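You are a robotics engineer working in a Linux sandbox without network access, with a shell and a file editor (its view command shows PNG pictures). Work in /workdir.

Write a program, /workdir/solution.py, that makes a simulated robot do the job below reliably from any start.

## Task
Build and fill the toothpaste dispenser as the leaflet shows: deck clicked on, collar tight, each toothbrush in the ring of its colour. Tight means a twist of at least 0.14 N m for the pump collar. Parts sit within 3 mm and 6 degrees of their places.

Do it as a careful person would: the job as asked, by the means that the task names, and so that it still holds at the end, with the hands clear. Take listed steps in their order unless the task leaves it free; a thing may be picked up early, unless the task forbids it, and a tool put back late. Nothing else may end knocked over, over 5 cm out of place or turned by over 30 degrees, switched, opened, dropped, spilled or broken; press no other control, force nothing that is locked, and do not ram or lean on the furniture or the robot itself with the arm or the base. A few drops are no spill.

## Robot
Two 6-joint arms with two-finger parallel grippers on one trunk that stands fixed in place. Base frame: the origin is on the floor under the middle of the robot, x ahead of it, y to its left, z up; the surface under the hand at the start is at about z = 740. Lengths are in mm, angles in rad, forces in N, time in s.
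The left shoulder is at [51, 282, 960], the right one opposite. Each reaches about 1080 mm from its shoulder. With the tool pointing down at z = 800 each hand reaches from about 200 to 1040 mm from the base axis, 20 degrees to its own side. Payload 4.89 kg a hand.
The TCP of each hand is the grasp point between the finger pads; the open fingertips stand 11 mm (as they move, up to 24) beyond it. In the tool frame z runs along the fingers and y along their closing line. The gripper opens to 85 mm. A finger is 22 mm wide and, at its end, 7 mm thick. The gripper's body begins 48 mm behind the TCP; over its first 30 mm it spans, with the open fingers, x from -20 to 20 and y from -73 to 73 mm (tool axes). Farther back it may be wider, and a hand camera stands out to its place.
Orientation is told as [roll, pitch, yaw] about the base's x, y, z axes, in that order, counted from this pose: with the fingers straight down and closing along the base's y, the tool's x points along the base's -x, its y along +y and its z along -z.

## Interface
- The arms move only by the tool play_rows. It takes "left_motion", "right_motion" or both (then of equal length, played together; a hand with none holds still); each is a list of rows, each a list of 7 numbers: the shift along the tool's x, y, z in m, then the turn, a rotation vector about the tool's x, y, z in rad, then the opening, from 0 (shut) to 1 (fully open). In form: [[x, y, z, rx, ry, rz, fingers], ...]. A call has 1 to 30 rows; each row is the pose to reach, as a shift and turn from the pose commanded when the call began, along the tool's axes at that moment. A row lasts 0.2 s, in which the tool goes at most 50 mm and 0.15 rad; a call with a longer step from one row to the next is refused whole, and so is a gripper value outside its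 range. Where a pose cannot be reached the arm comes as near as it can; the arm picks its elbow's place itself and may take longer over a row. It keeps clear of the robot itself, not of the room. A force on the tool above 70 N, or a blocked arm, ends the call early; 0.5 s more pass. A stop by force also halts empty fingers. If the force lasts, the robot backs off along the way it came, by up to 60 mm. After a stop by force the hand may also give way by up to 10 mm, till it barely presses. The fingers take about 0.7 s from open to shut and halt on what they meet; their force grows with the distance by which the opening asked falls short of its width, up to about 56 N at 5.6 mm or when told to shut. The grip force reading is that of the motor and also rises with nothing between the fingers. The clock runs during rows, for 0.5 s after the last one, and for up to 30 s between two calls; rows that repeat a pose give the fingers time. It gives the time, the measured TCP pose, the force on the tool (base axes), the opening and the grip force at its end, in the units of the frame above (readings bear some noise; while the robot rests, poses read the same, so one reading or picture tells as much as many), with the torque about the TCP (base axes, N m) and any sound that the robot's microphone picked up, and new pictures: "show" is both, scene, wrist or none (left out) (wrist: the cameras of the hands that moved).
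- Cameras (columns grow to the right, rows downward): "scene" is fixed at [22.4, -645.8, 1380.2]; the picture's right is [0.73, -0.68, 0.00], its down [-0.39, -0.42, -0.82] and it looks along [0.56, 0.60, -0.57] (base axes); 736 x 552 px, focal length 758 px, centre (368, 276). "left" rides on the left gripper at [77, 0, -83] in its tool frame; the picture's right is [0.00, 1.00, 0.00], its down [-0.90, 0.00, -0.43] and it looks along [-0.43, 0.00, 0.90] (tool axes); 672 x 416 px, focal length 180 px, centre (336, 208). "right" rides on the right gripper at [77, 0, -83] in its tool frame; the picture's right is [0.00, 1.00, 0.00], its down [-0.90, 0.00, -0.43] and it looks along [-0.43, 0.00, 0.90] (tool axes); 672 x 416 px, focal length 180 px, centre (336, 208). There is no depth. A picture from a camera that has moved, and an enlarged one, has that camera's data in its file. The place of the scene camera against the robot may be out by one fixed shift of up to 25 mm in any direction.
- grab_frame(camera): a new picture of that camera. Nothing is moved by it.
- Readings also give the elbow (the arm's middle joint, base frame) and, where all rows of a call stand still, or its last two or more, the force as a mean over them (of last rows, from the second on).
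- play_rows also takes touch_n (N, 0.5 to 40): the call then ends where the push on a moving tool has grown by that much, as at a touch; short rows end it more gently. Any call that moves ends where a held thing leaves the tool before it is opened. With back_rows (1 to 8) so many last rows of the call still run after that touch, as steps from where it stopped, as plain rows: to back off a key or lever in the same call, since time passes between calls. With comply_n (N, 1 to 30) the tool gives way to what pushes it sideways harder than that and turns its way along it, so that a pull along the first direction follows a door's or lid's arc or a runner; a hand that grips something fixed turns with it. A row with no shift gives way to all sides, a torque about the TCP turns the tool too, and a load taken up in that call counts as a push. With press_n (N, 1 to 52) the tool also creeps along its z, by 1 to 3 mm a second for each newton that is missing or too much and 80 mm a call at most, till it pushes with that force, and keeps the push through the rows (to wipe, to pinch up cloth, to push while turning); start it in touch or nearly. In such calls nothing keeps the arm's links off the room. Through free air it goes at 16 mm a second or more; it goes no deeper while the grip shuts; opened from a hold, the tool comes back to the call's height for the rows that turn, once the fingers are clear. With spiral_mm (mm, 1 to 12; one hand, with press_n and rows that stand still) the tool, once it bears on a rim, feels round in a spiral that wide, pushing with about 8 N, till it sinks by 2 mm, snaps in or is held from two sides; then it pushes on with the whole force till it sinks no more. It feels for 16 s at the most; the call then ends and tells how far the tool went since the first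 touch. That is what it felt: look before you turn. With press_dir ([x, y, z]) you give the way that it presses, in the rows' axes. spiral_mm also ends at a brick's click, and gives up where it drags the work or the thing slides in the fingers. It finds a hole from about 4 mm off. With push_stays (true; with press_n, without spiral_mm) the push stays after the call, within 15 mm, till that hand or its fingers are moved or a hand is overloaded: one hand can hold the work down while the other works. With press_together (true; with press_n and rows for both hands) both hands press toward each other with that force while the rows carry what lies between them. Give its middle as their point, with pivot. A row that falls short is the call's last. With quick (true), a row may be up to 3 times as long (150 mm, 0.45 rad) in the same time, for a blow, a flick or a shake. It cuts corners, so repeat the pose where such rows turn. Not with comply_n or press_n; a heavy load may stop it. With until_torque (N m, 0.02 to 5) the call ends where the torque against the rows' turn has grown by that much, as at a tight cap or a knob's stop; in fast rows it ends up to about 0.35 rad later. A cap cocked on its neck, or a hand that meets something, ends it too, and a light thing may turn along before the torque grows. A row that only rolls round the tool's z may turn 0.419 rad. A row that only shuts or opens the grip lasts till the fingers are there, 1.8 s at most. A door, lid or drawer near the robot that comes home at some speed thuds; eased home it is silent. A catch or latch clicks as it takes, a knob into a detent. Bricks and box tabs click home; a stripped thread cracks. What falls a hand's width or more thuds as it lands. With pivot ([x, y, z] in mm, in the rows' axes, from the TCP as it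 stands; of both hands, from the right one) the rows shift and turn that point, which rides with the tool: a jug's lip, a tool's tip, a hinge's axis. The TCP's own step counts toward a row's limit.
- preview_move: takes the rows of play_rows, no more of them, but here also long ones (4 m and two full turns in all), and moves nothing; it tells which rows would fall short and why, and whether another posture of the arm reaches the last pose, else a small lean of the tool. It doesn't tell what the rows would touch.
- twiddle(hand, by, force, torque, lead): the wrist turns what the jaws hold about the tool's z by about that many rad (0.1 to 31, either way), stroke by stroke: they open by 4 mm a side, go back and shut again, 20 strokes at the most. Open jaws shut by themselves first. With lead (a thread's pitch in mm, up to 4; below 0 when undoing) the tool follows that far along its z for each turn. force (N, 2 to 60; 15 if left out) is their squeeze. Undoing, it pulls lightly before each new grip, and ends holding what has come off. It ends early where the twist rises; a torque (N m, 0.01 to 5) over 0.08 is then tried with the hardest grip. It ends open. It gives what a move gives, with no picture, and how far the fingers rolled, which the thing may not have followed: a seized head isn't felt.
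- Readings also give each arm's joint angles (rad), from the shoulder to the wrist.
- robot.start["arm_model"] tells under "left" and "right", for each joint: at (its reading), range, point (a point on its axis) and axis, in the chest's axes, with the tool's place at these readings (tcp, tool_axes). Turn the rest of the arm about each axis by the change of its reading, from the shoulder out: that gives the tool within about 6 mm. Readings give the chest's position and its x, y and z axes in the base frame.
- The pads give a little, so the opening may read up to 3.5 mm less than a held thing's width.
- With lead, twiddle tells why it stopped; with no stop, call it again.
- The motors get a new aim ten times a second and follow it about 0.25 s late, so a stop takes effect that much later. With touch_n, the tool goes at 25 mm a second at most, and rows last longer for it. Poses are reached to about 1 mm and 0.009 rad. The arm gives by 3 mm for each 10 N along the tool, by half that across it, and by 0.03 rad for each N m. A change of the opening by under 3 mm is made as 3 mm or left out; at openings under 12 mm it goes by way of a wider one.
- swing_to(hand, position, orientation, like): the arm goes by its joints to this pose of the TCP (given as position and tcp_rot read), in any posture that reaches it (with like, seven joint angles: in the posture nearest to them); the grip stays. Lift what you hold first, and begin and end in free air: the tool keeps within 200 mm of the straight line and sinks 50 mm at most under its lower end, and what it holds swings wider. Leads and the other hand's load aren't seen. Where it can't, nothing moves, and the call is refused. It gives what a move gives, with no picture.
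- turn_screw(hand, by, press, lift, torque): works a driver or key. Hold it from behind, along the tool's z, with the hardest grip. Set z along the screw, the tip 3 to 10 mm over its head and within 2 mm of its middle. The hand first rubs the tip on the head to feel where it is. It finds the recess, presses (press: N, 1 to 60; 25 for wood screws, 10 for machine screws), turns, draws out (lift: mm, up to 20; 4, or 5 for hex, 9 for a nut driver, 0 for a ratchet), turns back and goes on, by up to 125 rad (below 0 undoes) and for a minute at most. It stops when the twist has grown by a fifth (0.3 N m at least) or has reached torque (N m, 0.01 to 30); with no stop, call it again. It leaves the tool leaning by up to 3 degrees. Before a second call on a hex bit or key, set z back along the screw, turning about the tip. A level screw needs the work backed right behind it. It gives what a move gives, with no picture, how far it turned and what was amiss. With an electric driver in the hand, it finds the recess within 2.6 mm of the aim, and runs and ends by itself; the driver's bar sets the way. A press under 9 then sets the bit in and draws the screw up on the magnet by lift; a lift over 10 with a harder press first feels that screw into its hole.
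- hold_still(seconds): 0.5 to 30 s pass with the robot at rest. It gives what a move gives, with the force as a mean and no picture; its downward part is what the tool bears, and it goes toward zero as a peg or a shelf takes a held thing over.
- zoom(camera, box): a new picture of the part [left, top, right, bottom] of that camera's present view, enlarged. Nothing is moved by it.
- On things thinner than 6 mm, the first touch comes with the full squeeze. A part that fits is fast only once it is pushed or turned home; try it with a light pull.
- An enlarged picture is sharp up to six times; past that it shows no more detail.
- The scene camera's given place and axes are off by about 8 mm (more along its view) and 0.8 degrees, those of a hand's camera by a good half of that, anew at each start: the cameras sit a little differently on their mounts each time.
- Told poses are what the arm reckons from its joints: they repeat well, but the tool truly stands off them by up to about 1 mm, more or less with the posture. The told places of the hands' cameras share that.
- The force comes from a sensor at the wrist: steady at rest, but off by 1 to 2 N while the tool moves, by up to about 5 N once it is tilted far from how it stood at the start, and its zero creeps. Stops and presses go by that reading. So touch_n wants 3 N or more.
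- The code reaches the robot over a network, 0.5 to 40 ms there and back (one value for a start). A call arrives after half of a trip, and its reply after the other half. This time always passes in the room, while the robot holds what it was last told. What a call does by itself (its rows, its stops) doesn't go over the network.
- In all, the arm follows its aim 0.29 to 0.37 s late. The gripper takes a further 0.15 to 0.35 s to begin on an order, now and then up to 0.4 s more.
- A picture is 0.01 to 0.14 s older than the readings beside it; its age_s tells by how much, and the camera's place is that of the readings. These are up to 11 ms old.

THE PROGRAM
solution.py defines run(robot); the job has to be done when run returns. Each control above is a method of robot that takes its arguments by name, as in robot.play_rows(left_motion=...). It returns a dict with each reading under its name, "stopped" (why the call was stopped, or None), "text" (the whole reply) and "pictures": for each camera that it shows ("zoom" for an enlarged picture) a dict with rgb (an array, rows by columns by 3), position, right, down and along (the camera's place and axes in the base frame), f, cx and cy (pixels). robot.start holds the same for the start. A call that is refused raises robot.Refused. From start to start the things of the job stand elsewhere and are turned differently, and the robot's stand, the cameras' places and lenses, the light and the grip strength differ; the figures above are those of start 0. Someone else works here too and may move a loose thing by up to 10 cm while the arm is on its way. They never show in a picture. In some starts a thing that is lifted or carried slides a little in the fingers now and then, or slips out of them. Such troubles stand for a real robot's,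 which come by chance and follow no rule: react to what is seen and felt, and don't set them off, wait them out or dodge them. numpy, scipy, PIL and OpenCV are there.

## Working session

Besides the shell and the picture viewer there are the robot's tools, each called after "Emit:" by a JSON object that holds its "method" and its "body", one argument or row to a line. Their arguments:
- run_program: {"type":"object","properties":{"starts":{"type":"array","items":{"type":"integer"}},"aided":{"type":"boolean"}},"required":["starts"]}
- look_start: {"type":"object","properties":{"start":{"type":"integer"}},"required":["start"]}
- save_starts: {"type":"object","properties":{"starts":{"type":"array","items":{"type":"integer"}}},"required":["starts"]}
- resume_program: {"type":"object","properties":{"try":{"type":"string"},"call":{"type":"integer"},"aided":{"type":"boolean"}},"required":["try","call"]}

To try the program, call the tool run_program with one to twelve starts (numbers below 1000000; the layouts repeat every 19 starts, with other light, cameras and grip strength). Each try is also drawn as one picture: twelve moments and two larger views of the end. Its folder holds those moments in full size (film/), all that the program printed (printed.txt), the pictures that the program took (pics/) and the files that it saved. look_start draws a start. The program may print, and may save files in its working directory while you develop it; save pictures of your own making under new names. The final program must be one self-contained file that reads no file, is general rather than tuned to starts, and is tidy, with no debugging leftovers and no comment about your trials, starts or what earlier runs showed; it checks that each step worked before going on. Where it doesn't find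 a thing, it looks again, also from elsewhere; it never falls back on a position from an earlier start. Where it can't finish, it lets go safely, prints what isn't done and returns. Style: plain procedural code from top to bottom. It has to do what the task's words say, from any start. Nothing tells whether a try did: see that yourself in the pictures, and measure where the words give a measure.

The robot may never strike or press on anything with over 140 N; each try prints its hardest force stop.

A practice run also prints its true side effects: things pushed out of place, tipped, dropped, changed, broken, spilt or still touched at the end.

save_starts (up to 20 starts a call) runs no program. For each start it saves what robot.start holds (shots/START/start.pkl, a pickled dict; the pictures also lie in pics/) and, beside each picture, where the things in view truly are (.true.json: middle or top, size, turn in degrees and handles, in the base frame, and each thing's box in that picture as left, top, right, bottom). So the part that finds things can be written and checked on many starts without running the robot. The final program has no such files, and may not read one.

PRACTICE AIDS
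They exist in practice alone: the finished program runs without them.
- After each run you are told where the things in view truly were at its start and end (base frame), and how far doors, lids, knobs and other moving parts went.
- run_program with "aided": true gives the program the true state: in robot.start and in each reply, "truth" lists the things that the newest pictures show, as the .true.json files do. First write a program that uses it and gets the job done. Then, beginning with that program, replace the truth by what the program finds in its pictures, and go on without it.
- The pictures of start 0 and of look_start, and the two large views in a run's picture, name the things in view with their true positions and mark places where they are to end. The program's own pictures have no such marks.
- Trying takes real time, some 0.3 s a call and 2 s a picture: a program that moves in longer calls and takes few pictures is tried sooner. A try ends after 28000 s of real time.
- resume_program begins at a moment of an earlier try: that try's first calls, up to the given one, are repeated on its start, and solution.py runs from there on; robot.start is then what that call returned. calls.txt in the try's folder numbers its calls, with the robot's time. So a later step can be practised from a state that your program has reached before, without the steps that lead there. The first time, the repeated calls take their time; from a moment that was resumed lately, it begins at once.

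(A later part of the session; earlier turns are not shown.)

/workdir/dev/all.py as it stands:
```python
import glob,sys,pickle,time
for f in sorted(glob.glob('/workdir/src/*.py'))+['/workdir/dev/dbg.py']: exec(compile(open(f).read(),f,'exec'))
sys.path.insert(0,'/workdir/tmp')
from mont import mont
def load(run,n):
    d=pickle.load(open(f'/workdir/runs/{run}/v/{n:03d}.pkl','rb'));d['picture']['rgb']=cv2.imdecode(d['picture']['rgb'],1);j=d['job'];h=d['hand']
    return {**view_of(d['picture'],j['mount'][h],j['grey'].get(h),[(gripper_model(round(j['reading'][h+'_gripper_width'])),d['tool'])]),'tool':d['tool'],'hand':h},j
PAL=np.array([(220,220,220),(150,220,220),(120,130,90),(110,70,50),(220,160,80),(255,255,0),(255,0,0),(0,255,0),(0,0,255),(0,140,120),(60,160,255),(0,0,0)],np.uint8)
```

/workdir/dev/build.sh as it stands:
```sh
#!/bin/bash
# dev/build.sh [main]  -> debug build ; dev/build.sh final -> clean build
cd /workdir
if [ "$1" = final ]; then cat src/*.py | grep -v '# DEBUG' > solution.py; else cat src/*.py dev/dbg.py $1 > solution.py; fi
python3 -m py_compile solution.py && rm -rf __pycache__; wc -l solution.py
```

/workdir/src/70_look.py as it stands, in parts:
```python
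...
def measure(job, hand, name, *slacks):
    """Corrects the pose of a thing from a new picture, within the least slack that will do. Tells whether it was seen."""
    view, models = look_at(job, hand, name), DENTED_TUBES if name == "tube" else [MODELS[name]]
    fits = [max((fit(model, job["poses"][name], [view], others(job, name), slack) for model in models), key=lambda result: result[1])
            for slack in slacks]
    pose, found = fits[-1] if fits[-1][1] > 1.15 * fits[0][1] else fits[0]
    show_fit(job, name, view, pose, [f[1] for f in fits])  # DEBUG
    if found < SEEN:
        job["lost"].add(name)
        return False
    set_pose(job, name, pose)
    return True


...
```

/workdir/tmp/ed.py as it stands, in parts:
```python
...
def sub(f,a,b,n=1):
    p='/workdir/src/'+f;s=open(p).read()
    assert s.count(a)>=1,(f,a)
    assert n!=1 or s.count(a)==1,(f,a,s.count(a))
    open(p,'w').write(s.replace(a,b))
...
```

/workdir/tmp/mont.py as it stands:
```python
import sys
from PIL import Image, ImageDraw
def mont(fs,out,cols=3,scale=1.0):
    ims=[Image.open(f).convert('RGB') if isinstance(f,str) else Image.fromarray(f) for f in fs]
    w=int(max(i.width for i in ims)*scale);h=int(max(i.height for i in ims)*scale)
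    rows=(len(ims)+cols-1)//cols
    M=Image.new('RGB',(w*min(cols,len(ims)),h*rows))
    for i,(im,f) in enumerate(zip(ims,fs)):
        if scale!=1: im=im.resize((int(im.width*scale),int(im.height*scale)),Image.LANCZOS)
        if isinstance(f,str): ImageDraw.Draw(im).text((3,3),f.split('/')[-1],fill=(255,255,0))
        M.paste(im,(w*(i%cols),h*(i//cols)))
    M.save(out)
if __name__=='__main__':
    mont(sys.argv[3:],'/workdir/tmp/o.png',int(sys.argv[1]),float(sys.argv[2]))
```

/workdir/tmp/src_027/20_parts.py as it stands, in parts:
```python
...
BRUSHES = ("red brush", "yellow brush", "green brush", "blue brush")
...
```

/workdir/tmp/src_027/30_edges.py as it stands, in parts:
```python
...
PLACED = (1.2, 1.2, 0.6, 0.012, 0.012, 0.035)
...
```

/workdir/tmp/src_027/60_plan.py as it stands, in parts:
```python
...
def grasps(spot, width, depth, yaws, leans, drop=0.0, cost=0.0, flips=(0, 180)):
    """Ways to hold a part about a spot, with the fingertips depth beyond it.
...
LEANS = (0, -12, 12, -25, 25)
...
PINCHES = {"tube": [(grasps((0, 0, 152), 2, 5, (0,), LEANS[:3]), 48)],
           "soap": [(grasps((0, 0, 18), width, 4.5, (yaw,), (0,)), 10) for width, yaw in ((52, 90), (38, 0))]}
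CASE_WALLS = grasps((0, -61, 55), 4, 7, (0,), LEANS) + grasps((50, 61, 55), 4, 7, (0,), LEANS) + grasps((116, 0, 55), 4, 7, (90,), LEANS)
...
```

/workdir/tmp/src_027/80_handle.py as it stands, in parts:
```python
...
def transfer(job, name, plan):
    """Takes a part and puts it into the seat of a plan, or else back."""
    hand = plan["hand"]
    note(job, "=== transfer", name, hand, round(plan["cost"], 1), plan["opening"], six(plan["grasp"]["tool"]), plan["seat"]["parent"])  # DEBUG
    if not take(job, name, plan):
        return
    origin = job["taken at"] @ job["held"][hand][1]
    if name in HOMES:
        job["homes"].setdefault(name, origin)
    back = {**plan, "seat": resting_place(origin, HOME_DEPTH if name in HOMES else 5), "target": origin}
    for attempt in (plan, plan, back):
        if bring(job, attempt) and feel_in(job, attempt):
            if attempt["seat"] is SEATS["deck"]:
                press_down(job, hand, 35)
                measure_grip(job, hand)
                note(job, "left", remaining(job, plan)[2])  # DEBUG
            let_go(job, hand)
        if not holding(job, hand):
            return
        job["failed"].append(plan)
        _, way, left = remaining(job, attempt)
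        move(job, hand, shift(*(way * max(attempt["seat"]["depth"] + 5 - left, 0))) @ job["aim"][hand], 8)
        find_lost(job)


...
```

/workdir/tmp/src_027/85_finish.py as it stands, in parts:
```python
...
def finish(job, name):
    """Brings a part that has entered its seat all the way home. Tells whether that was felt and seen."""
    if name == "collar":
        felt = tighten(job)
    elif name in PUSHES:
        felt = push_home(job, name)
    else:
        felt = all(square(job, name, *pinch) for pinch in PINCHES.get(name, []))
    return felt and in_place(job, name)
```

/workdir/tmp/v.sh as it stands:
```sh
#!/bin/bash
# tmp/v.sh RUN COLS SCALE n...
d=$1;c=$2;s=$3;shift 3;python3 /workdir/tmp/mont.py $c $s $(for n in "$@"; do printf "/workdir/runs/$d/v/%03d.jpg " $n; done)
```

```bash
cd /workdir/tmp && cat > e.py <<'E'
from ed import *
sub('70_look.py','''fits[-1][1] > 1.15 * fits[0][1] else fits[0]''','''fits[-1][1] > (1.4 if slacks[0] is PLACED else 1.15) * fits[0][1] else fits[0]''')
sub('60_plan.py','''for width, yaw in ((52, 90), (38, 0))]}''','''for width, yaw in ((52, 90), (38, 0))],
           **dict.fromkeys(BRUSHES, [(grasps((0, 0, 175), 11.5, 7, (90,), LEANS), 10)])}''')
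sub('80_handle.py','''    origin = job["taken at"] @ job["held"][hand][1]
''','''    origin, job["held askew"] = job["taken at"] @ job["held"][hand][1], plan["grasp"]["cost"] > 0
''')
sub('85_finish.py','''    else:
        felt = all(square''','''    elif name in BRUSHES and not job["held askew"]:
        felt = True
    else:
        felt = all(square''')
E
python e.py; cd ..; tmp/lt.sh 027_start61 490 610 | grep -v "^$" | cut -c1-120 | tail -28;  tmp/lt.sh 027_start66 342 460 | grep "insert\|case" | cut -c1-120
```

```text
[505s] placed drawer 0.67 1.22
[505s] ## checkpoint deck t 505.4
[505s] === transfer deck right 0.1 28 [-3. 13. 44.1 180. 0. 0. ] case
[522s] fit#79 deck [0.63 0.63] d [0.13 0.08 0. ] [0. 0. -0.]
[530s] fit#80 deck [0.54 0.54] d [0.08 -0.08 0. ] [0. 0. -0.01]
[534s] gripped deck 6.0 43.2 [0.1 -1. 0.1]
[537s] fit#81 deck [0.57 0.57] d [-0.13 0.33 0. ] [-0.24 0.12 0.42]
[546s] fit#82 case [0.59] d [0.14 -1.66 0. ] [0. 0. -0.54]
[550s] fit#83 deck [0.56 0.56] d [0.45 -1.22 0.04] [0.12 0.13 0.11]
[550s] insert deck [-0. 0.] left 47.94 off [1.33 -1.15 47.94]
[560s] > row 7: touch
[560s] fit#84 deck [0.58 0.58] d [-0.03 -0.05 0.17] [0.09 0.06 0.04]
[560s] insert deck [0. -0.] left 22.71 off [-0.12 -0.17 22.71]
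[571s] > row 5: touch
[571s] fit#85 deck [0.57 0.57] d [-0.08 -0.18 0.14] [0.08 0.05 0.03]
[571s] insert deck [-0.6 0. ] left 22.86 off [-0.01 -0.22 22.86]
[582s] > row 4: touch
[582s] fit#86 deck [0.56 0.56] d [0.47 0.1 -0.34] [0.08 -0.03 -0.06]
[582s] insert deck [0.44 -0.41] left 24.13 off [0.68 0.03 24.13]
[590s] > row 6: touch
[590s] fit#87 deck [0.58 0.58] d [-0.3 -0.04 0.2 ] [-0.01 0.37 0.01]
[590s] insert deck [-0.05 0.6 ] left 23.5 off [-0.49 0.24 23.5 ]
[600s] > row 12: touch
[600s] fit#88 deck [0.58 0.58] d [-0.07 0.04 -0.07] [0.06 -0.05 0.09]
[600s] insert deck [-0.37 -0.48] left 1.62 off [-0. -0.94 1.62]
[606s] > heard: snap
[606s] pressed [-0.4 -2.6 32. ] [0. -0.4 -1.3]
[609s] lag right [-1.42 -0.56 -15.26]
[342s] fit#52 case [0.51] d [-0.01 -0.07 0. ] [0. 0. -0.03]
[342s] === transfer drawer right 5.1 42.8 [-0. -39.6 36.44 180. 0. 180. ] case
[370s] fit#57 case [0.49] d [-0.41 0.55 0. ] [0. 0. -0.12]
[370s] insert drawer [-0. 0.] left 71.54 off [70.13 -14.12 6.65]
[380s] fit#59 case [0.49] d [-2.44 0.11 0. ] [0. 0. 0.74]
[380s] insert drawer [0. -0.] left 65.52 off [64.15 -13.34 0.82]
[391s] fit#61 case [0.48] d [-1.29 0.21 0. ] [0. 0. 0.34]
[391s] insert drawer [-0.6 0. ] left 65.72 off [64.52 -12.5 -0.44]
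[402s] fit#63 case [0.47] d [-1.27 0.3 0. ] [0. 0. 0.41]
[402s] insert drawer [0.44 -0.41] left 65.93 off [64.67 -12.9 -0.17]
[413s] fit#65 case [0.47] d [-0.87 0.19 0. ] [0. 0. 0.3]
[413s] insert drawer [-0.05 0.6 ] left 65.2 off [64.17 -11.57 0.38]
[424s] fit#67 case [0.51] d [-4.5 -0.03 0. ] [0. 0. 1.46]
[424s] insert drawer [-0.37 -0.48] left 65.29 off [64.22 -12.05 0.3 ]
[432s] fit#69 case [0.5] d [-0.03 -0.07 0. ] [0. 0. -0.04]
[432s] insert drawer [0.59 0.1 ] left 58.52 off [57.88 -8.6 -0.43]
[436s] fit#71 case [0.5] d [0.21 -0.18 0. ] [0. 0. 0.07]
[436s] insert drawer [-1.3 0. ] left 43.72 off [43.25 -6.36 -0.27]
```

```bash
cd /workdir && export OMP_NUM_THREADS=1 && (python dev/mock.py 3 4 & python dev/mock.py 11 14; wait) && dev/build.sh dev/none.py && python -m pyflakes solution.py 2>&1 | head; wc -l solution.py; df -h /workdir | tail -1
```

```text
11 [757.  -1. -93.] dec*:l0 tub:l6 | None  736s cpu12
3 [ 636. -152. -103.] dec*:r0 tub:l6 | None  748s cpu14
4 [606. -29. -93.] dec*:r0 tub:l5 | None  768s cpu14
14 [665. -70.  93.] SLIDEl[ 0. 12.  4.] tub*:l8 tub:l5 | None  790s cpu19
2097 solution.py
python3.13: No module named pyflakes
2097 solution.py
/dev/vda        252G  6.3G   75G   8% /
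```

Emit:
{"method": "run_program", "body": {
  "starts": [67,68,69,70,71,72,73,74,75,78,81]
}}

```text
start 67: the program ran to its end; ended at 1365 s after 765 calls; force stops 0; side effects: none; picture: runs/028_start67/film.png
truly, at the start (base frame, mm): dispenser case middle [653.0, -93.0, 771.0], turned -97.0 degrees; brush rest middle [634.0, 125.0, 767.0], turned 121.0 degrees; paste pump middle [476.0, 244.0, 781.0], turned -44.0 degrees; push paddle middle [542.0, 269.0, 772.0], turned -87.0 degrees; floss drawer middle [501.0, 125.0, 755.0], turned -149.0 degrees; mint toothpaste middle [538.0, 383.0, 753.0], turned 105.0 degrees; red toothbrush middle [649.0, -353.0, 837.0], turned -86.0 degrees; yellow toothbrush middle [643.0, -263.0, 837.0], turned -86.0 degrees; green toothbrush middle [651.0, -397.0, 837.0], turned -86.0 degrees; blue toothbrush middle [646.0, -308.0, 837.0], turned -86.0 degrees; small beaker middle [502.0, -293.0, 779.0], turned -27.0 degrees; small beaker middle [470.0, -471.0, 779.0], turned -149.0 degrees; soap holder middle [408.0, -309.0, 748.0], turned -123.0 degrees; amber soap middle [785.0, -432.0, 752.0], turned -55.0 degrees; top deck middle [458.0, -81.0, 756.0], turned -77.0 degrees; pump collar middle [415.0, 166.0, 748.0], turned 107.0 degrees
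truly, at the end (base frame, mm): dispenser case middle [653.0, -93.0, 771.0], turned -97.0 degrees; brush rest middle [698.0, -53.0, 771.0], turned 83.0 degrees; paste pump middle [640.0, -15.0, 785.0], turned -98.0 degrees; push paddle middle [606.0, -11.0, 772.0], turned -97.0 degrees; floss drawer middle [606.0, -148.0, 759.0], turned -97.0 degrees; mint toothpaste middle [640.0, -15.0, 881.0], turned 83.0 degrees; red toothbrush middle [701.0, -2.0, 840.0], turned -96.0 degrees; yellow toothbrush middle [697.0, -36.0, 840.0], turned -97.0 degrees; green toothbrush middle [693.0, -69.0, 840.0], turned -96.0 degrees; blue toothbrush middle [689.0, -103.0, 840.0], turned -96.0 degrees; small beaker middle [611.0, -173.0, 847.0], turned -19.0 degrees; small beaker middle [674.0, -180.0, 847.0], turned -100.0 degrees; soap holder middle [624.0, -91.0, 816.0], turned -97.0 degrees; amber soap middle [624.0, -91.0, 824.0], turned -97.0 degrees; top deck middle [653.0, -93.0, 812.0], turned -97.0 degrees; pump collar middle [640.0, -15.0, 817.0], turned 114.0 degrees
The dispenser is built and filled.

start 68: the program ran to its end; ended at 1379 s after 753 calls; force stops 0; side effects: none; picture: runs/028_start68/film.png
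truly, at the start (base frame, mm): dispenser case middle [757.0, 0.0, 771.0], turned -93.0 degrees; brush rest middle [881.0, 212.0, 767.0], turned -72.0 degrees; paste pump middle [876.0, -4.0, 781.0], turned -172.0 degrees; push paddle middle [691.0, 439.0, 772.0], turned -104.0 degrees; floss drawer middle [580.0, 456.0, 755.0], turned -156.0 degrees; mint toothpaste middle [735.0, 253.0, 753.0], turned -19.0 degrees; red toothbrush middle [879.0, -356.0, 837.0], turned -81.0 degrees; yellow toothbrush middle [865.0, -267.0, 837.0], turned -81.0 degrees; green toothbrush middle [887.0, -400.0, 837.0], turned -81.0 degrees; blue toothbrush middle [872.0, -311.0, 837.0], turned -81.0 degrees; small beaker middle [703.0, -397.0, 779.0], turned 25.0 degrees; small beaker middle [552.0, -183.0, 779.0], turned 10.0 degrees; soap holder middle [585.0, -327.0, 748.0], turned -81.0 degrees; amber soap middle [712.0, -268.0, 752.0], turned -123.0 degrees; top deck middle [604.0, 2.0, 756.0], turned -89.0 degrees; pump collar middle [621.0, 243.0, 748.0], turned 148.0 degrees
truly, at the end (base frame, mm): dispenser case middle [757.0, 0.0, 771.0], turned -93.0 degrees; brush rest middle [799.0, 43.0, 771.0], turned -93.0 degrees; push paddle middle [705.0, 78.0, 772.0], turned -93.0 degrees; floss drawer middle [715.0, -58.0, 759.0], turned -93.0 degrees; mint toothpaste middle [739.0, 77.0, 881.0], turned 87.0 degrees; red toothbrush middle [800.0, 94.0, 840.0], turned -92.0 degrees; yellow toothbrush middle [798.0, 60.0, 840.0], turned -93.0 degrees; green toothbrush middle [796.0, 26.0, 840.0], turned -93.0 degrees; blue toothbrush middle [794.0, -7.0, 840.0], turned -93.0 degrees; small beaker middle [723.0, -83.0, 847.0], turned 54.0 degrees; small beaker middle [785.0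, -85.0, 847.0], turned 24.0 degrees; soap holder middle [729.0, -1.0, 816.0], turned -93.0 degrees; amber soap middle [729.0, 0.0, 824.0], turned -93.0 degrees; top deck middle [757.0, 0.0, 812.0], turned -93.0 degrees; pump collar middle [739.0, 77.0, 817.0], turned 150.0 degrees
The dispenser is built and filled.

start 69: the program ran to its end; ended at 1310 s after 740 calls; force stops 0; side effects: none; picture: runs/028_start69/film.png
truly, at the start (base frame, mm): dispenser case middle [750.0, -81.0, 771.0], turned -93.0 degrees; brush rest middle [769.0, 235.0, 767.0], turned -161.0 degrees; paste pump middle [741.0, 329.0, 781.0], turned -139.0 degrees; push paddle middle [559.0, 298.0, 772.0], turned -92.0 degrees; floss drawer middle [543.0, 103.0, 755.0], turned -180.0 degrees; mint toothpaste middle [607.0, 424.0, 753.0], turned 111.0 degrees; red toothbrush middle [770.0, -354.0, 837.0], turned -100.0 degrees; yellow toothbrush middle [786.0, -265.0, 837.0], turned -100.0 degrees; green toothbrush middle [763.0, -398.0, 837.0], turned -100.0 degrees; blue toothbrush middle [778.0, -309.0, 837.0], turned -100.0 degrees; small beaker middle [963.0, -350.0, 779.0], turned -27.0 degrees; small beaker middle [856.0, -515.0, 779.0], turned -50.0 degrees; soap holder middle [629.0, -464.0, 748.0], turned 174.0 degrees; amber soap middle [653.0, -324.0, 752.0], turned -106.0 degrees; top deck middle [561.0, -118.0, 756.0], turned -90.0 degrees; pump collar middle [803.0, 113.0, 748.0], turned 72.0 degrees
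truly, at the end (base frame, mm): dispenser case middle [751.0, -81.0, 771.0], turned -93.0 degrees; brush rest middle [793.0, -38.0, 771.0], turned -93.0 degrees; paste pump middle [733.0, -4.0, 785.0], turned 86.0 degrees; push paddle middle [698.0, -2.0, 772.0], turned -93.0 degrees; floss drawer middle [708.0, -139.0, 759.0], turned -93.0 degrees; mint toothpaste middle [733.0, -4.0, 881.0], turned 87.0 degrees; red toothbrush middle [793.0, 12.0, 840.0], turned -92.0 degrees; yellow toothbrush middle [791.0, -22.0, 840.0], turned -93.0 degrees; green toothbrush middle [789.0, -55.0, 840.0], turned -93.0 degrees; blue toothbrush middle [787.0, -89.0, 840.0], turned -93.0 degrees; small beaker middle [716.0, -164.0, 847.0], turned -48.0 degrees; small beaker middle [778.0, -167.0, 847.0], turned -14.0 degrees; soap holder middle [722.0, -82.0, 816.0], turned -93.0 degrees; amber soap middle [721.0, -81.0, 824.0], turned -93.0 degrees; top deck middle [751.0, -81.0, 812.0], turned -93.0 degrees; pump collar middle [733.0, -4.0, 817.0], turned 106.0 degrees
The dispenser is built and filled.

start 70: the program ran to its end; ended at 1446 s after 782 calls; force stops 1, the hardest at 73 N; side effects: none; picture: runs/028_start70/film.png
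truly, at the start (base frame, mm): dispenser case middle [762.0, -46.0, 771.0], turned 87.0 degrees; brush rest middle [564.0, 145.0, 767.0], turned 13.0 degrees; paste pump middle [787.0, 300.0, 781.0], turned 38.0 degrees; push paddle middle [597.0, 407.0, 772.0], turned -101.0 degrees; floss drawer middle [729.0, 209.0, 755.0], turned -73.0 degrees; mint toothpaste middle [574.0, 223.0, 753.0], turned -157.0 degrees; red toothbrush middle [806.0, -321.0, 837.0], turned -91.0 degrees; yellow toothbrush middle [809.0, -231.0, 837.0], turned -92.0 degrees; green toothbrush middle [805.0, -366.0, 837.0], turned -92.0 degrees; blue toothbrush middle [807.0, -276.0, 837.0], turned -91.0 degrees; small beaker middle [616.0, -225.0, 779.0], turned -74.0 degrees; small beaker middle [733.0, -315.0, 779.0], turned -75.0 degrees; soap holder middle [897.0, -365.0, 748.0], turned -117.0 degrees; amber soap middle [840.0, -476.0, 752.0], turned 97.0 degrees; top deck middle [591.0, -30.0, 756.0], turned -96.0 degrees; pump collar middle [802.0, 130.0, 748.0], turned -91.0 degrees
truly, at the end (base frame, mm): dispenser case middle [731.0, -41.0, 771.0], turned 95.0 degrees; brush rest middle [695.0, -90.0, 771.0], turned 95.0 degrees; paste pump middle [759.0, -115.0, 785.0], turned -85.0 degrees; push paddle middle [794.0, -112.0, 772.0], turned 95.0 degrees; floss drawer middle [765.0, 22.0, 759.0], turned 95.0 degrees; mint toothpaste middle [760.0, -115.0, 881.0], turned 95.0 degrees; red toothbrush middle [702.0, -140.0, 840.0], turned 95.0 degrees; yellow toothbrush middle [699.0, -106.0, 840.0], turned 94.0 degrees; green toothbrush middle [695.0, -72.0, 840.0], turned 96.0 degrees; blue toothbrush middle [693.0, -38.0, 840.0], turned 95.0 degrees; small beaker middle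 [691.0, 40.0, 847.0], turned -69.0 degrees; small beaker middle [754.0, 45.0, 847.0], turned -44.0 degrees; soap holder middle [758.0, -37.0, 816.0], turned 95.0 degrees; amber soap middle [758.0, -37.0, 824.0], turned 95.0 degrees; top deck middle [731.0, -41.0, 812.0], turned 95.0 degrees; pump collar middle [759.0, -115.0, 817.0], turned -152.0 degrees
The dispenser is built and filled.

start 71: the program ran to its end; ended at 1407 s after 764 calls; force stops 0; side effects: none; picture: runs/028_start71/film.png
truly, at the start (base frame, mm): dispenser case middle [665.0, -69.0, 771.0], turned 93.0 degrees; brush rest middle [712.0, 227.0, 767.0], turned -95.0 degrees; paste pump middle [805.0, 117.0, 781.0], turned 36.0 degrees; push paddle middle [528.0, 203.0, 772.0], turned -87.0 degrees; floss drawer middle [496.0, 41.0, 755.0], turned -6.0 degrees; mint toothpaste middle [648.0, 132.0, 753.0], turned -65.0 degrees; red toothbrush middle [749.0, -334.0, 837.0], turned -71.0 degrees; yellow toothbrush middle [719.0, -249.0, 837.0], turned -71.0 degrees; green toothbrush middle [764.0, -377.0, 837.0], turned -71.0 degrees; blue toothbrush middle [734.0, -292.0, 837.0], turned -71.0 degrees; small beaker middle [528.0, -325.0, 779.0], turned -73.0 degrees; small beaker middle [492.0, -495.0, 779.0], turned -81.0 degrees; soap holder middle [605.0, -427.0, 748.0], turned -140.0 degrees; amber soap middle [645.0, -577.0, 752.0], turned 132.0 degrees; top deck middle [503.0, -144.0, 756.0], turned -94.0 degrees; pump collar middle [455.0, 195.0, 748.0], turned 117.0 degrees
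truly, at the end (base frame, mm): dispenser case middle [646.0, -70.0, 771.0], turned 95.0 degrees; brush rest middle [611.0, -118.0, 771.0], turned -85.0 degrees; paste pump middle [676.0, -143.0, 785.0], turned 5.0 degrees; push paddle middle [709.0, -139.0, 772.0], turned 96.0 degrees; floss drawer middle [680.0, -6.0, 759.0], turned 95.0 degrees; mint toothpaste middle [676.0, -143.0, 881.0], turned 95.0 degrees; red toothbrush middle [618.0, -168.0, 840.0], turned 96.0 degrees; yellow toothbrush middle [616.0, -135.0, 840.0], turned 97.0 degrees; green toothbrush middle [612.0, -102.0, 840.0], turned 96.0 degrees; blue toothbrush middle [608.0, -68.0, 840.0], turned 96.0 degrees; small beaker middle [669.0, 17.0, 847.0], turned -45.0 degrees; small beaker middle [607.0, 11.0, 847.0], turned -20.0 degrees; soap holder middle [674.0, -66.0, 816.0], turned -85.0 degrees; amber soap middle [674.0, -66.0, 824.0], turned 95.0 degrees; top deck middle [646.0, -70.0, 812.0], turned 95.0 degrees; pump collar middle [676.0, -143.0, 817.0], turned 104.0 degrees
The dispenser is built and filled.

start 72: the program ran to its end; ended at 678 s after 361 calls; force stops 0; side effects: none; picture: runs/028_start72/film.png
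truly, at the start (base frame, mm): dispenser case middle [746.0, -51.0, 771.0], turned -99.0 degrees; brush rest middle [890.0, 259.0, 767.0], turned 112.0 degrees; paste pump middle [527.0, 210.0, 781.0], turned 150.0 degrees; push paddle middle [588.0, 336.0, 772.0], turned -100.0 degrees; floss drawer middle [658.0, 138.0, 755.0], turned -98.0 degrees; mint toothpaste middle [761.0, 254.0, 753.0], turned 140.0 degrees; red toothbrush middle [712.0, -330.0, 837.0], turned -115.0 degrees; yellow toothbrush middle [751.0, -249.0, 837.0], turned -115.0 degrees; green toothbrush middle [693.0, -371.0, 837.0], turned -115.0 degrees; blue toothbrush middle [732.0, -290.0, 837.0], turned -115.0 degrees; small beaker middle [874.0, -392.0, 779.0], turned 75.0 degrees; small beaker middle [602.0, -475.0, 779.0], turned 100.0 degrees; soap holder middle [601.0, -330.0, 748.0], turned -39.0 degrees; amber soap middle [783.0, -459.0, 752.0], turned 171.0 degrees; top deck middle [565.0, -66.0, 756.0], turned -98.0 degrees; pump collar middle [757.0, 362.0, 748.0], turned 177.0 degrees
truly, at the end (base frame, mm): dispenser case middle [758.0, -49.0, 771.0], turned -96.0 degrees; brush rest middle [802.0, -9.0, 771.0], turned 84.0 degrees; paste pump middle [744.0, 29.0, 785.0], turned 83.0 degrees; push paddle middle [711.0, 33.0, 772.0], turned -97.0 degrees; floss drawer middle [701.0, -103.0, 759.0], turned -98.0 degrees; mint toothpaste middle [761.0, 254.0, 753.0], turned 140.0 degrees; red toothbrush middle [712.0, -330.0, 837.0], turned -115.0 degrees; yellow toothbrush middle [751.0, -249.0, 837.0], turned -115.0 degrees; green toothbrush middle [693.0, -371.0, 837.0], turned -115.0 degrees; blue toothbrush middle [732.0, -290.0, 837.0], turned -115.0 degrees; small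 beaker middle [874.0, -392.0, 779.0], turned 75.0 degrees; small beaker middle [602.0, -475.0, 779.0], turned 100.0 degrees; soap holder middle [601.0, -330.0, 748.0], turned -39.0 degrees; amber soap middle [783.0, -459.0, 752.0], turned 171.0 degrees; top deck middle [945.0, 325.0, 756.0], turned 90.0 degrees; pump collar middle [757.0, 362.0, 748.0], turned 177.0 degrees
Stopped: the drawer could not be put in. Not done: drawer, deck, collar, soap holder, soap, first beaker, second beaker, tube, red brush, yellow brush, green brush, blue brush.

start 73: the program ran to its end; ended at 1322 s after 726 calls; force stops 0; side effects: none; picture: runs/028_start73/film.png
truly, at the start (base frame, mm): dispenser case middle [643.0, -134.0, 771.0], turned 65.0 degrees; brush rest middle [676.0, 44.0, 767.0], turned -169.0 degrees; paste pump middle [413.0, 149.0, 781.0], turned -99.0 degrees; push paddle middle [625.0, 247.0, 772.0], turned -82.0 degrees; floss drawer middle [479.0, 47.0, 755.0], turned -19.0 degrees; mint toothpaste middle [632.0, 149.0, 753.0], turned 102.0 degrees; red toothbrush middle [678.0, -407.0, 837.0], turned -70.0 degrees; yellow toothbrush middle [648.0, -322.0, 837.0], turned -70.0 degrees; green toothbrush middle [693.0, -450.0, 837.0], turned -70.0 degrees; blue toothbrush middle [663.0, -365.0, 837.0], turned -70.0 degrees; small beaker middle [802.0, -479.0, 779.0], turned 4.0 degrees; small beaker middle [560.0, -480.0, 779.0], turned -41.0 degrees; soap holder middle [523.0, -390.0, 748.0], turned 26.0 degrees; amber soap middle [705.0, -564.0, 752.0], turned -118.0 degrees; top deck middle [447.0, -148.0, 756.0], turned -93.0 degrees; pump collar middle [433.0, 215.0, 748.0], turned -7.0 degrees
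truly, at the end (base frame, mm): dispenser case middle [632.0, -138.0, 771.0], turned 69.0 degrees; brush rest middle [579.0, -165.0, 771.0], turned -111.0 degrees; paste pump middle [625.0, -217.0, 785.0], turned 157.0 degrees; push paddle middle [657.0, -228.0, 772.0], turned 69.0 degrees; floss drawer middle [691.0, -96.0, 759.0], turned 69.0 degrees; mint toothpaste middle [625.0, -216.0, 881.0], turned 70.0 degrees; red toothbrush middle [562.0, -213.0, 840.0], turned 68.0 degrees; yellow toothbrush middle [575.0, -182.0, 840.0], turned 69.0 degrees; green toothbrush middle [587.0, -150.0, 840.0], turned 70.0 degrees; blue toothbrush middle [599.0, -118.0, 840.0], turned 68.0 degrees; small beaker middle [692.0, -70.0, 847.0], turned -13.0 degrees; small beaker middle [634.0, -48.0, 847.0], turned 3.0 degrees; soap holder middle [659.0, -146.0, 816.0], turned 69.0 degrees; amber soap middle [658.0, -146.0, 824.0], turned -110.0 degrees; top deck middle [632.0, -138.0, 812.0], turned 69.0 degrees; pump collar middle [625.0, -217.0, 817.0], turned -29.0 degrees
The dispenser is built and filled.

start 74: the program ran to its end; ended at 1593 s after 830 calls; force stops 0; side effects: none; picture: runs/028_start74/film.png
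truly, at the start (base frame, mm): dispenser case middle [667.0, 64.0, 771.0], turned -87.0 degrees; brush rest middle [744.0, 317.0, 767.0], turned 97.0 degrees; paste pump middle [623.0, 355.0, 781.0], turned 109.0 degrees; push paddle middle [569.0, 472.0, 772.0], turned -90.0 degrees; floss drawer middle [627.0, 269.0, 755.0], turned -36.0 degrees; mint toothpaste middle [499.0, 216.0, 753.0], turned 62.0 degrees; red toothbrush middle [743.0, -265.0, 837.0], turned -90.0 degrees; yellow toothbrush middle [743.0, -175.0, 837.0], turned -90.0 degrees; green toothbrush middle [743.0, -310.0, 837.0], turned -90.0 degrees; blue toothbrush middle [743.0, -220.0, 837.0], turned -90.0 degrees; small beaker middle [814.0, 63.0, 779.0], turned -149.0 degrees; small beaker middle [639.0, -290.0, 779.0], turned 72.0 degrees; soap holder middle [489.0, -181.0, 748.0], turned 161.0 degrees; amber soap middle [845.0, -212.0, 752.0], turned -20.0 degrees; top deck middle [510.0, 40.0, 756.0], turned -90.0 degrees; pump collar middle [499.0, 432.0, 748.0], turned -81.0 degrees
truly, at the end (base frame, mm): dispenser case middle [666.0, 64.0, 771.0], turned -87.0 degrees; brush rest middle [703.0, 111.0, 771.0], turned 93.0 degrees; paste pump middle [640.0, 138.0, 785.0], turned 3.0 degrees; push paddle middle [606.0, 137.0, 772.0], turned 93.0 degrees; floss drawer middle [630.0, 2.0, 759.0], turned -87.0 degrees; mint toothpaste middle [640.0, 139.0, 881.0], turned 93.0 degrees; red toothbrush middle [697.0, 162.0, 840.0], turned -87.0 degrees; yellow toothbrush middle [700.0, 128.0, 840.0], turned -86.0 degrees; green toothbrush middle [701.0, 94.0, 840.0], turned -86.0 degrees; blue toothbrush middle [704.0, 60.0, 840.0], turned -86.0 degrees; small beaker middle [701.0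, -17.0, 847.0], turned -155.0 degrees; small beaker middle [640.0, -22.0, 847.0], turned 77.0 degrees; soap holder middle [638.0, 60.0, 816.0], turned 93.0 degrees; amber soap middle [638.0, 60.0, 824.0], turned -87.0 degrees; top deck middle [666.0, 64.0, 812.0], turned -87.0 degrees; pump collar middle [640.0, 138.0, 817.0], turned -109.0 degrees
The dispenser is built and filled.

start 75: the program ran to its end; ended at 1252 s after 720 calls; force stops 0; side effects: none; picture: runs/028_start75/film.png
truly, at the start (base frame, mm): dispenser case middle [613.0, 36.0, 771.0], turned -91.0 degrees; brush rest middle [737.0, 179.0, 767.0], turned 88.0 degrees; paste pump middle [484.0, 284.0, 781.0], turned -130.0 degrees; push paddle middle [510.0, 425.0, 772.0], turned -90.0 degrees; floss drawer middle [724.0, 412.0, 755.0], turned 165.0 degrees; mint toothpaste middle [427.0, 472.0, 753.0], turned -37.0 degrees; red toothbrush middle [709.0, -212.0, 837.0], turned -91.0 degrees; yellow toothbrush middle [711.0, -122.0, 837.0], turned -91.0 degrees; green toothbrush middle [708.0, -257.0, 837.0], turned -91.0 degrees; blue toothbrush middle [710.0, -167.0, 837.0], turned -91.0 degrees; small beaker middle [597.0, -399.0, 779.0], turned 73.0 degrees; small beaker middle [557.0, -289.0, 779.0], turned -166.0 degrees; soap holder middle [569.0, -170.0, 748.0], turned -87.0 degrees; amber soap middle [734.0, -379.0, 752.0], turned 149.0 degrees; top deck middle [454.0, -9.0, 756.0], turned -90.0 degrees; pump collar middle [731.0, 23.0, 748.0], turned 30.0 degrees
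truly, at the end (base frame, mm): dispenser case middle [612.0, 36.0, 771.0], turned -91.0 degrees; brush rest middle [653.0, 80.0, 771.0], turned 89.0 degrees; paste pump middle [592.0, 113.0, 785.0], turned 178.0 degrees; push paddle middle [558.0, 113.0, 772.0], turned -91.0 degrees; floss drawer middle [572.0, -23.0, 759.0], turned -91.0 degrees; mint toothpaste middle [592.0, 113.0, 881.0], turned -91.0 degrees; red toothbrush middle [651.0, 132.0, 840.0], turned -91.0 degrees; yellow toothbrush middle [651.0, 98.0, 840.0], turned -92.0 degrees; green toothbrush middle [651.0, 63.0, 840.0], turned -92.0 degrees; blue toothbrush middle [650.0, 29.0, 840.0], turned -91.0 degrees; small beaker middle [643.0, -48.0, 847.0], turned 105.0 degrees; small beaker middle [580.0, -47.0, 847.0], turned -138.0 degrees; soap holder middle [584.0, 34.0, 816.0], turned -91.0 degrees; amber soap middle [585.0, 34.0, 824.0], turned 89.0 degrees; top deck middle [612.0, 36.0, 812.0], turned -91.0 degrees; pump collar middle [592.0, 113.0, 817.0], turned 39.0 degrees
The dispenser is built and filled.

start 78: the program ran to its end; ended at 1424 s after 765 calls; force stops 0; side effects: none; picture: runs/028_start78/film.png
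truly, at the start (base frame, mm): dispenser case middle [777.0, -165.0, 771.0], turned -97.0 degrees; brush rest middle [984.0, 40.0, 767.0], turned 56.0 degrees; paste pump middle [632.0, 351.0, 781.0], turned 151.0 degrees; push paddle middle [709.0, 263.0, 772.0], turned -99.0 degrees; floss drawer middle [761.0, 18.0, 755.0], turned -93.0 degrees; mint toothpaste middle [651.0, 84.0, 753.0], turned -11.0 degrees; red toothbrush middle [814.0, -427.0, 837.0], turned -72.0 degrees; yellow toothbrush middle [786.0, -342.0, 837.0], turned -72.0 degrees; green toothbrush middle [828.0, -470.0, 837.0], turned -72.0 degrees; blue toothbrush middle [800.0, -385.0, 837.0], turned -72.0 degrees; small beaker middle [850.0, -596.0, 779.0], turned -15.0 degrees; small beaker middle [688.0, -471.0, 779.0], turned 66.0 degrees; soap holder middle [562.0, -434.0, 748.0], turned 17.0 degrees; amber soap middle [659.0, -387.0, 752.0], turned -26.0 degrees; top deck middle [606.0, -143.0, 756.0], turned -93.0 degrees; pump collar middle [554.0, 68.0, 748.0], turned -39.0 degrees
truly, at the end (base frame, mm): dispenser case middle [776.0, -166.0, 771.0], turned -97.0 degrees; brush rest middle [821.0, -126.0, 771.0], turned 83.0 degrees; paste pump middle [764.0, -88.0, 785.0], turned 82.0 degrees; push paddle middle [730.0, -84.0, 772.0], turned -97.0 degrees; floss drawer middle [729.0, -220.0, 759.0], turned -97.0 degrees; mint toothpaste middle [765.0, -88.0, 881.0], turned 83.0 degrees; red toothbrush middle [826.0, -74.0, 840.0], turned -97.0 degrees; yellow toothbrush middle [821.0, -109.0, 840.0], turned -97.0 degrees; green toothbrush middle [816.0, -142.0, 840.0], turned -97.0 degrees; blue toothbrush middle [813.0, -176.0, 840.0], turned -97.0 degrees; small beaker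 middle [797.0, -253.0, 847.0], turned 21.0 degrees; small beaker middle [735.0, -244.0, 847.0], turned 96.0 degrees; soap holder middle [749.0, -164.0, 816.0], turned 83.0 degrees; amber soap middle [749.0, -164.0, 824.0], turned 82.0 degrees; top deck middle [776.0, -166.0, 812.0], turned -97.0 degrees; pump collar middle [764.0, -88.0, 817.0], turned -40.0 degrees
The dispenser is built and filled.

start 81: the program ran to its end; ended at 759 s after 362 calls; force stops 0; side effects: none; picture: runs/028_start81/film.png
truly, at the start (base frame, mm): dispenser case middle [593.0, 14.0, 771.0], turned -86.0 degrees; brush rest middle [750.0, 310.0, 767.0], turned -81.0 degrees; paste pump middle [620.0, 283.0, 781.0], turned 77.0 degrees; push paddle middle [452.0, 372.0, 772.0], turned -94.0 degrees; floss drawer middle [469.0, 259.0, 755.0], turned -141.0 degrees; mint toothpaste middle [707.0, 111.0, 753.0], turned -179.0 degrees; red toothbrush middle [691.0, -351.0, 837.0], turned -61.0 degrees; yellow toothbrush middle [647.0, -273.0, 837.0], turned -61.0 degrees; green toothbrush middle [713.0, -391.0, 837.0], turned -61.0 degrees; blue toothbrush middle [669.0, -312.0, 837.0], turned -61.0 degrees; small beaker middle [546.0, -195.0, 779.0], turned 30.0 degrees; small beaker middle [414.0, -111.0, 779.0], turned 104.0 degrees; soap holder middle [493.0, -296.0, 748.0], turned -1.0 degrees; amber soap middle [430.0, -362.0, 752.0], turned 7.0 degrees; top deck middle [430.0, 65.0, 756.0], turned -88.0 degrees; pump collar middle [639.0, 429.0, 748.0], turned -162.0 degrees
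truly, at the end (base frame, mm): dispenser case middle [593.0, 14.0, 771.0], turned -86.0 degrees; brush rest middle [630.0, 62.0, 771.0], turned -86.0 degrees; paste pump middle [566.0, 89.0, 785.0], turned 94.0 degrees; push paddle middle [532.0, 86.0, 772.0], turned -86.0 degrees; floss drawer middle [534.0, -51.0, 759.0], turned -86.0 degrees; mint toothpaste middle [707.0, 111.0, 753.0], turned -179.0 degrees; red toothbrush middle [691.0, -351.0, 837.0], turned -61.0 degrees; yellow toothbrush middle [647.0, -273.0, 837.0], turned -61.0 degrees; green toothbrush middle [713.0, -391.0, 837.0], turned -61.0 degrees; blue toothbrush middle [669.0, -312.0, 837.0], turned -61.0 degrees; small beaker middle [546.0, -195.0, 779.0], turned 30.0 degrees; small beaker middle [414.0, -111.0, 779.0], turned 104.0 degrees; soap holder middle [493.0, -296.0, 748.0], turned -1.0 degrees; amber soap middle [430.0, -362.0, 752.0], turned 7.0 degrees; top deck middle [705.0, 275.0, 756.0], turned 0.0 degrees; pump collar middle [639.0, 429.0, 748.0], turned -162.0 degrees
Stopped: the drawer could not be put in. Not done: drawer, deck, collar, soap holder, soap, first beaker, second beaker, tube, red brush, yellow brush, green brush, blue brush.
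```

```bash
cd /workdir && for s in 72 81; do echo == $s; awk '/checkpoint drawer/{f=1} f' runs/028_start$s/log.txt | grep -v "identify\|deck" | sed 's/  */ /g; s/ c[0-9]*\]/]/' | cut -c1-110 | head -48; done
```

```text
== 72
[407s] ## checkpoint drawer t 406.6
[450s] > stopped in row 8 (left hand): touch
[457s] === transfer drawer right 2.7 36 [ -0. -48. 31.63 180. 0. 90. ] case
[467s] lag left [ 0. -3.8 0.1]
[476s] fit#70 drawer [0.49 0.49] d [ 0.04 -0.66 0. ] [ 0. 0. -0.1]
[483s] fit#71 drawer [0.35 0.37] d [-0.03 -0.02 0. ] [ 0. 0. -0.02]
[486s] gripped drawer 14.1 52.5 [0.2 0. 0.6]
[489s] fit#72 drawer [0.31 0.31] d [ 0.1 -0.62 -0.25] [0.11 0.21 0.42]
[494s] fit#73 case [0.41] d [-0.6 -0.52 0. ] [0. 0. 0.17]
[494s] fit#74 drawer [0.13 0.35] d [ 0.06 -0.32 -2.14] [ 0.57 3.8 -0.22]
[494s] insert drawer [-0. 0.] left 69.58 off [-68.55 11.99 9.66]
[501s] > stopped in row 5 (right hand): touch
[501s] fit#75 case [0.42] d [0.73 0.11 0. ] [0. 0. 0.13]
[501s] fit#76 drawer [0.28 0.31] d [ 0.25 0.28 -0.26] [-0.02 0.15 -0.15]
[501s] insert drawer [ 0. -0.] left 64.52 off [-63.76 9.84 -0.96]
[511s] > stopped in row 6 (right hand): touch
[511s] fit#77 case [0.4] d [ 1.89 -0.08 0. ] [0. 0. 0.62]
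[511s] fit#78 drawer [0.3 0.35] d [ 0.08 -0.26 -0.1 ] [-0.06 0.07 0.01]
[511s] insert drawer [-0.6 0. ] left 64.71 off [-63.92 10.12 0.32]
[521s] > stopped in row 5 (right hand): touch
[521s] fit#79 case [0.41] d [ 0.83 -0.24 0. ] [0. 0. 0.23]
[521s] fit#80 drawer [0.3 0.31] d [-0.16 -0.16 0.06] [ 0.01 -0.09 -0. ]
[521s] insert drawer [ 0.44 -0.41] left 64.98 off [-64.31 9.27 -1.06]
[531s] fit#81 case [0.4] d [-0.01 0.42 0. ] [0. 0. 0.06]
[531s] fit#82 drawer [0.29 0.38] d [-2.34 -0.62 -4.19] [ 0.87 1.41 -0.61]
[531s] insert drawer [-0.05 0.6 ] left 61.41 off [-61.06 6.78 -4.29]
[542s] fit#83 case [0.27] d [ 0.98 -1.43 0. ] [0. 0. 0.17]
[542s] fit#84 drawer [0.3 0.36] d [ 2.97 -0.3 0.37] [ 0.35 -0. 0.01]
[542s] insert drawer [-0.37 -0.48] left 54.43 off [-53.62 9.62 0.65]
[546s] fit#85 case [0.24] d [ 3.71 -1.21 0. ] [0. 0. 0.67]
[546s] fit#86 drawer [0.2 0.23] d [-0.62 -0.31 -0.2 ] [0.05 0.09 0. ]
[546s] insert drawer [0.59 0.1 ] left 32.84 off [-32.2 7.14 0.53]
[550s] fit#87 case [0.24] d [4.72 3.23 0. ] [0. 0. 1.81]
[550s] fit#88 drawer [0.25 0.3 ] d [ 3.34 -0.44 -1.08] [-0.3 -1.59 0.43]
[550s] insert drawer [-1.3 0. ] left 11.09 off [-10.96 1.93 0.31]
[553s] fit#89 case [0.24] d [-2.66 -0.6 0. ] [ 0. 0. -0.87]
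[553s] fit#90 drawer [0.31 0.32] d [-0.24 -0.24 0.17] [-0.08 -0.16 0.01]
[553s] insert drawer [ 0.96 -0.88] left 4.39 off [-4.24 1.62 -0.39]
[569s] > stopped in row 5 (right hand): touch
[573s] fit#91 case [0.4] d [1.93 2.66 0. ] [0. 0. 0.05]
[578s] > stopped in row 5 (right hand): touch
[581s] fit#92 case [0.39] d [-0.11 -0.45 0. ] [ 0. 0. -0.]
[586s] > stopped in row 5 (right hand): touch
[590s] fit#93 case [0.4] d [-0.12 0.19 0. ] [0. 0. 0.]
[595s] > stopped in row 5 (right hand): touch
[598s] fit#94 case [0.39] d [0.25 0.08 0. ] [ 0. 0. -0.02]
[604s] > stopped in row 5 (right hand): touch
[607s] fit#95 case [0.39] d [-0.19 -0.14 0. ] [0. 0. 0.02]
== 81
[534s] ## checkpoint drawer t 533.8
[580s] === transfer drawer left 2.7 36 [ 0. -42.94 32.36 180. 10. 90. ] case
[587s] fit#90 drawer [0.55 0.55] d [0.15 0.35 0. ] [0. 0. 0.12]
[594s] fit#91 drawer [0.36 0.36] d [ 0.26 -0.13 0. ] [ 0. 0. -0.09]
[597s] gripped drawer 14.0 50.6 [1. 0.9 0. ]
[600s] fit#92 drawer [0.42 0.43] d [ 0.05 0.09 -0.41] [0.16 0.09 0.27]
[614s] fit#93 case [0.39] d [0.6 0.24 0. ] [0. 0. 0.11]
[614s] fit#94 drawer [0.33 0.36] d [0.33 0.3 0.14] [ 0.03 -0.04 -0.09]
[614s] insert drawer [-0. 0.] left 69.71 off [-69.58 -4.31 11.54]
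[622s] fit#95 case [0.32] d [-0.06 -0.28 0. ] [ 0. 0. -0.38]
[622s] fit#96 drawer [0.3 0.34] d [-0.2 0.05 0.2 ] [-0.07 0.04 -0.09]
[622s] insert drawer [ 0. -0.] left 58.12 off [-58.02 -3.5 -0.17]
[626s] fit#97 case [0.3] d [-0.56 0.02 0. ] [0. 0. 0.24]
[626s] fit#98 drawer [0.29 0.35] d [-0.31 -0.2 -0.44] [-0.01 -0.33 -0.05]
[626s] insert drawer [-0.6 0. ] left 31.53 off [-31.43 -2.52 -0.36]
[644s] > stopped in row 11 (left hand): touch
[644s] pushed left 0.0 13.62740778949805
[648s] fit#99 case [0.5] d [ 0.22 -0.01 0. ] [0. 0. 0.11]
[657s] > stopped in row 5 (left hand): touch
[660s] fit#100 case [0.35] d [ 0.42 -0.21 0. ] [0. 0. 0.29]
[666s] > stopped in row 5 (left hand): touch
[669s] fit#101 case [0.36] d [0.13 0.19 0. ] [0. 0. 0.03]
[674s] > stopped in row 6 (left hand): touch
[678s] fit#102 case [0.36] d [-0.49 0.17 0. ] [ 0. 0. -0.35]
[683s] > stopped in row 6 (left hand): touch
[687s] fit#103 case [0.32] d [0.31 0.01 0. ] [0. 0. 0.03]
[692s] > stopped in row 6 (left hand): touch
[695s] fit#104 case [0.35] d [-0.03 -0.23 0. ] [0. 0. 0.3]
[701s] > stopped in row 6 (left hand): touch
[704s] fit#105 case [0.36] d [0.07 0.15 0. ] [0. 0. 0.01]
[710s] > stopped in row 5 (left hand): touch
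[713s] fit#106 case [0.34] d [-0.14 0.02 0. ] [ 0. 0. -0.06]
[719s] > stopped in row 6 (left hand): touch
[722s] fit#107 case [0.34] d [0.12 0.04 0. ] [0. 0. 0.05]
[727s] > stopped in row 5 (left hand): touch
[731s] fit#108 case [0.36] d [ 0.13 -0.18 0. ] [0. 0. 0.02]
[736s] > stopped in row 5 (left hand): touch
[740s] fit#109 case [0.32] d [-0.1 -0.02 0. ] [ 0. 0. -0.05]
[745s] > stopped in row 6 (left hand): touch
[748s] fit#110 case [0.31] d [ 0.03 -0.02 0. ] [ 0. 0. -0.19]
```

```bash
cd /workdir && awk '/checkpoint paddle/{f=1} /checkpoint drawer/{f=0} f' runs/028_start74/log.txt | grep -v "fit#.*case" | sed 's/  */ /g; s/ c[0-9]*\]/]/' | cut -c1-130 | head -50; grep -B6 -A4 "force on the tool\|above 70\|force stop" runs/028_start70/log.txt | sed 's/  */ /g' | cut -c1-200 | head -20
```

```text
[258s] ## checkpoint paddle t 257.9
[258s] === transfer paddle left 0.1 74 [ -0. -0. 65.85 -180. 0. -90. ] case
[264s] fit#46 paddle [0.45 0.46] d [-0.2 0.68 0. ] [ 0. 0. -0.2]
[271s] fit#47 paddle [0.48 0.5 ] d [-0.18 0.03 0. ] [0. 0. 0.37]
[274s] gripped paddle 52.1 60.5 [0. 0.2 0.9]
[277s] > stopped in row 5 (left hand): the held thing left the tool
[291s] identify paddle 0.22 [569.34 471.73 744. 0. 0. -90.42]
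[318s] search#54 4 paddle 0.5 spot [569.34 471.73] middle [569.08 472.09 772.91] [ 0.3 -1.04 89.68]
[318s] === transfer paddle left 0.3 74 [ -0. -0. 65.85 -180. 0. -90. ] case
[339s] fit#55 paddle [0.34 0.44] d [ 0.37 -0.17 -0.24] [-1.19 -0.68 0.04]
[345s] fit#56 paddle [0.58 0.58] d [0.13 0.23 0. ] [-0. -0. -0.03]
[348s] gripped paddle 52.1 61.0 [0. 0. 0.8]
[351s] fit#57 paddle [0.44 0.49] d [-0.28 -0.1 0.01] [ 0.03 0.16 -0.07]
[360s] fit#59 paddle [0.57 0.57] d [ 0.2 -0.93 0.08] [-0.19 0.11 0.12]
[360s] insert paddle [-0. 0.] left 75.06 off [ 0.17 -0.91 75.06]
[373s] fit#61 paddle [0.54 0.58] d [-0.18 -0.09 -0.05] [ 0.02 0.04 -0.21]
[373s] insert paddle [ 0. -0.] left 17.11 off [-0.89 -0.53 17.11]
[388s] pushed left 0.0 -0.0847299369523853
[393s] fit#63 paddle [0.53 0.54] d [ 0.02 0.59 -0. ] [-0.08 0. -0.09]
[393s] placed paddle 0.5883240012719451 0.11570756652337562
[185s c68] > stopped in row 8 (left hand): touch
[185s c68] fit#33 case [0.43] d [-0.13 0.11 0. ] [ 0. 0. -0.06]
[185s c69] fit#34 pump [0.47 0.49] d [-0.11 0.1 -0.01] [ 0.02 -0.04 0.05]
[185s c69] insert pump [ 0. -0.] left 13.77 off [ 0.38 -0.58 13.77]
[209s c70] lag right [ 0.78 -1.86 -1.42]
[214s c70] > stopped in row 6 (right hand): touch
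[217s c70] > stops so far: 1, the hardest at 73 N | stopped in row 14 (right hand): the force on the tool passed its limit at 73 N (the readings are from after the stop)
[217s c70] pressed [-0.6 0.2 4.7] [ 0.7 -0.8 -13.8]
[218s c70] > stops so far: 1, the hardest at 73 N
[218s c70] pushed right 0.0 0.552187268452826
[219s c70] > stops so far: 1, the hardest at 73 N
```

```bash
cd /workdir && tmp/v.sh 028_start81 2 1 97 98 99 100 && cp tmp/o.png tmp/o2.png && tmp/v.sh 028_start72 3 0.8 81 82 83 85 87 89 90 91 92
```

```text
(no output)
```

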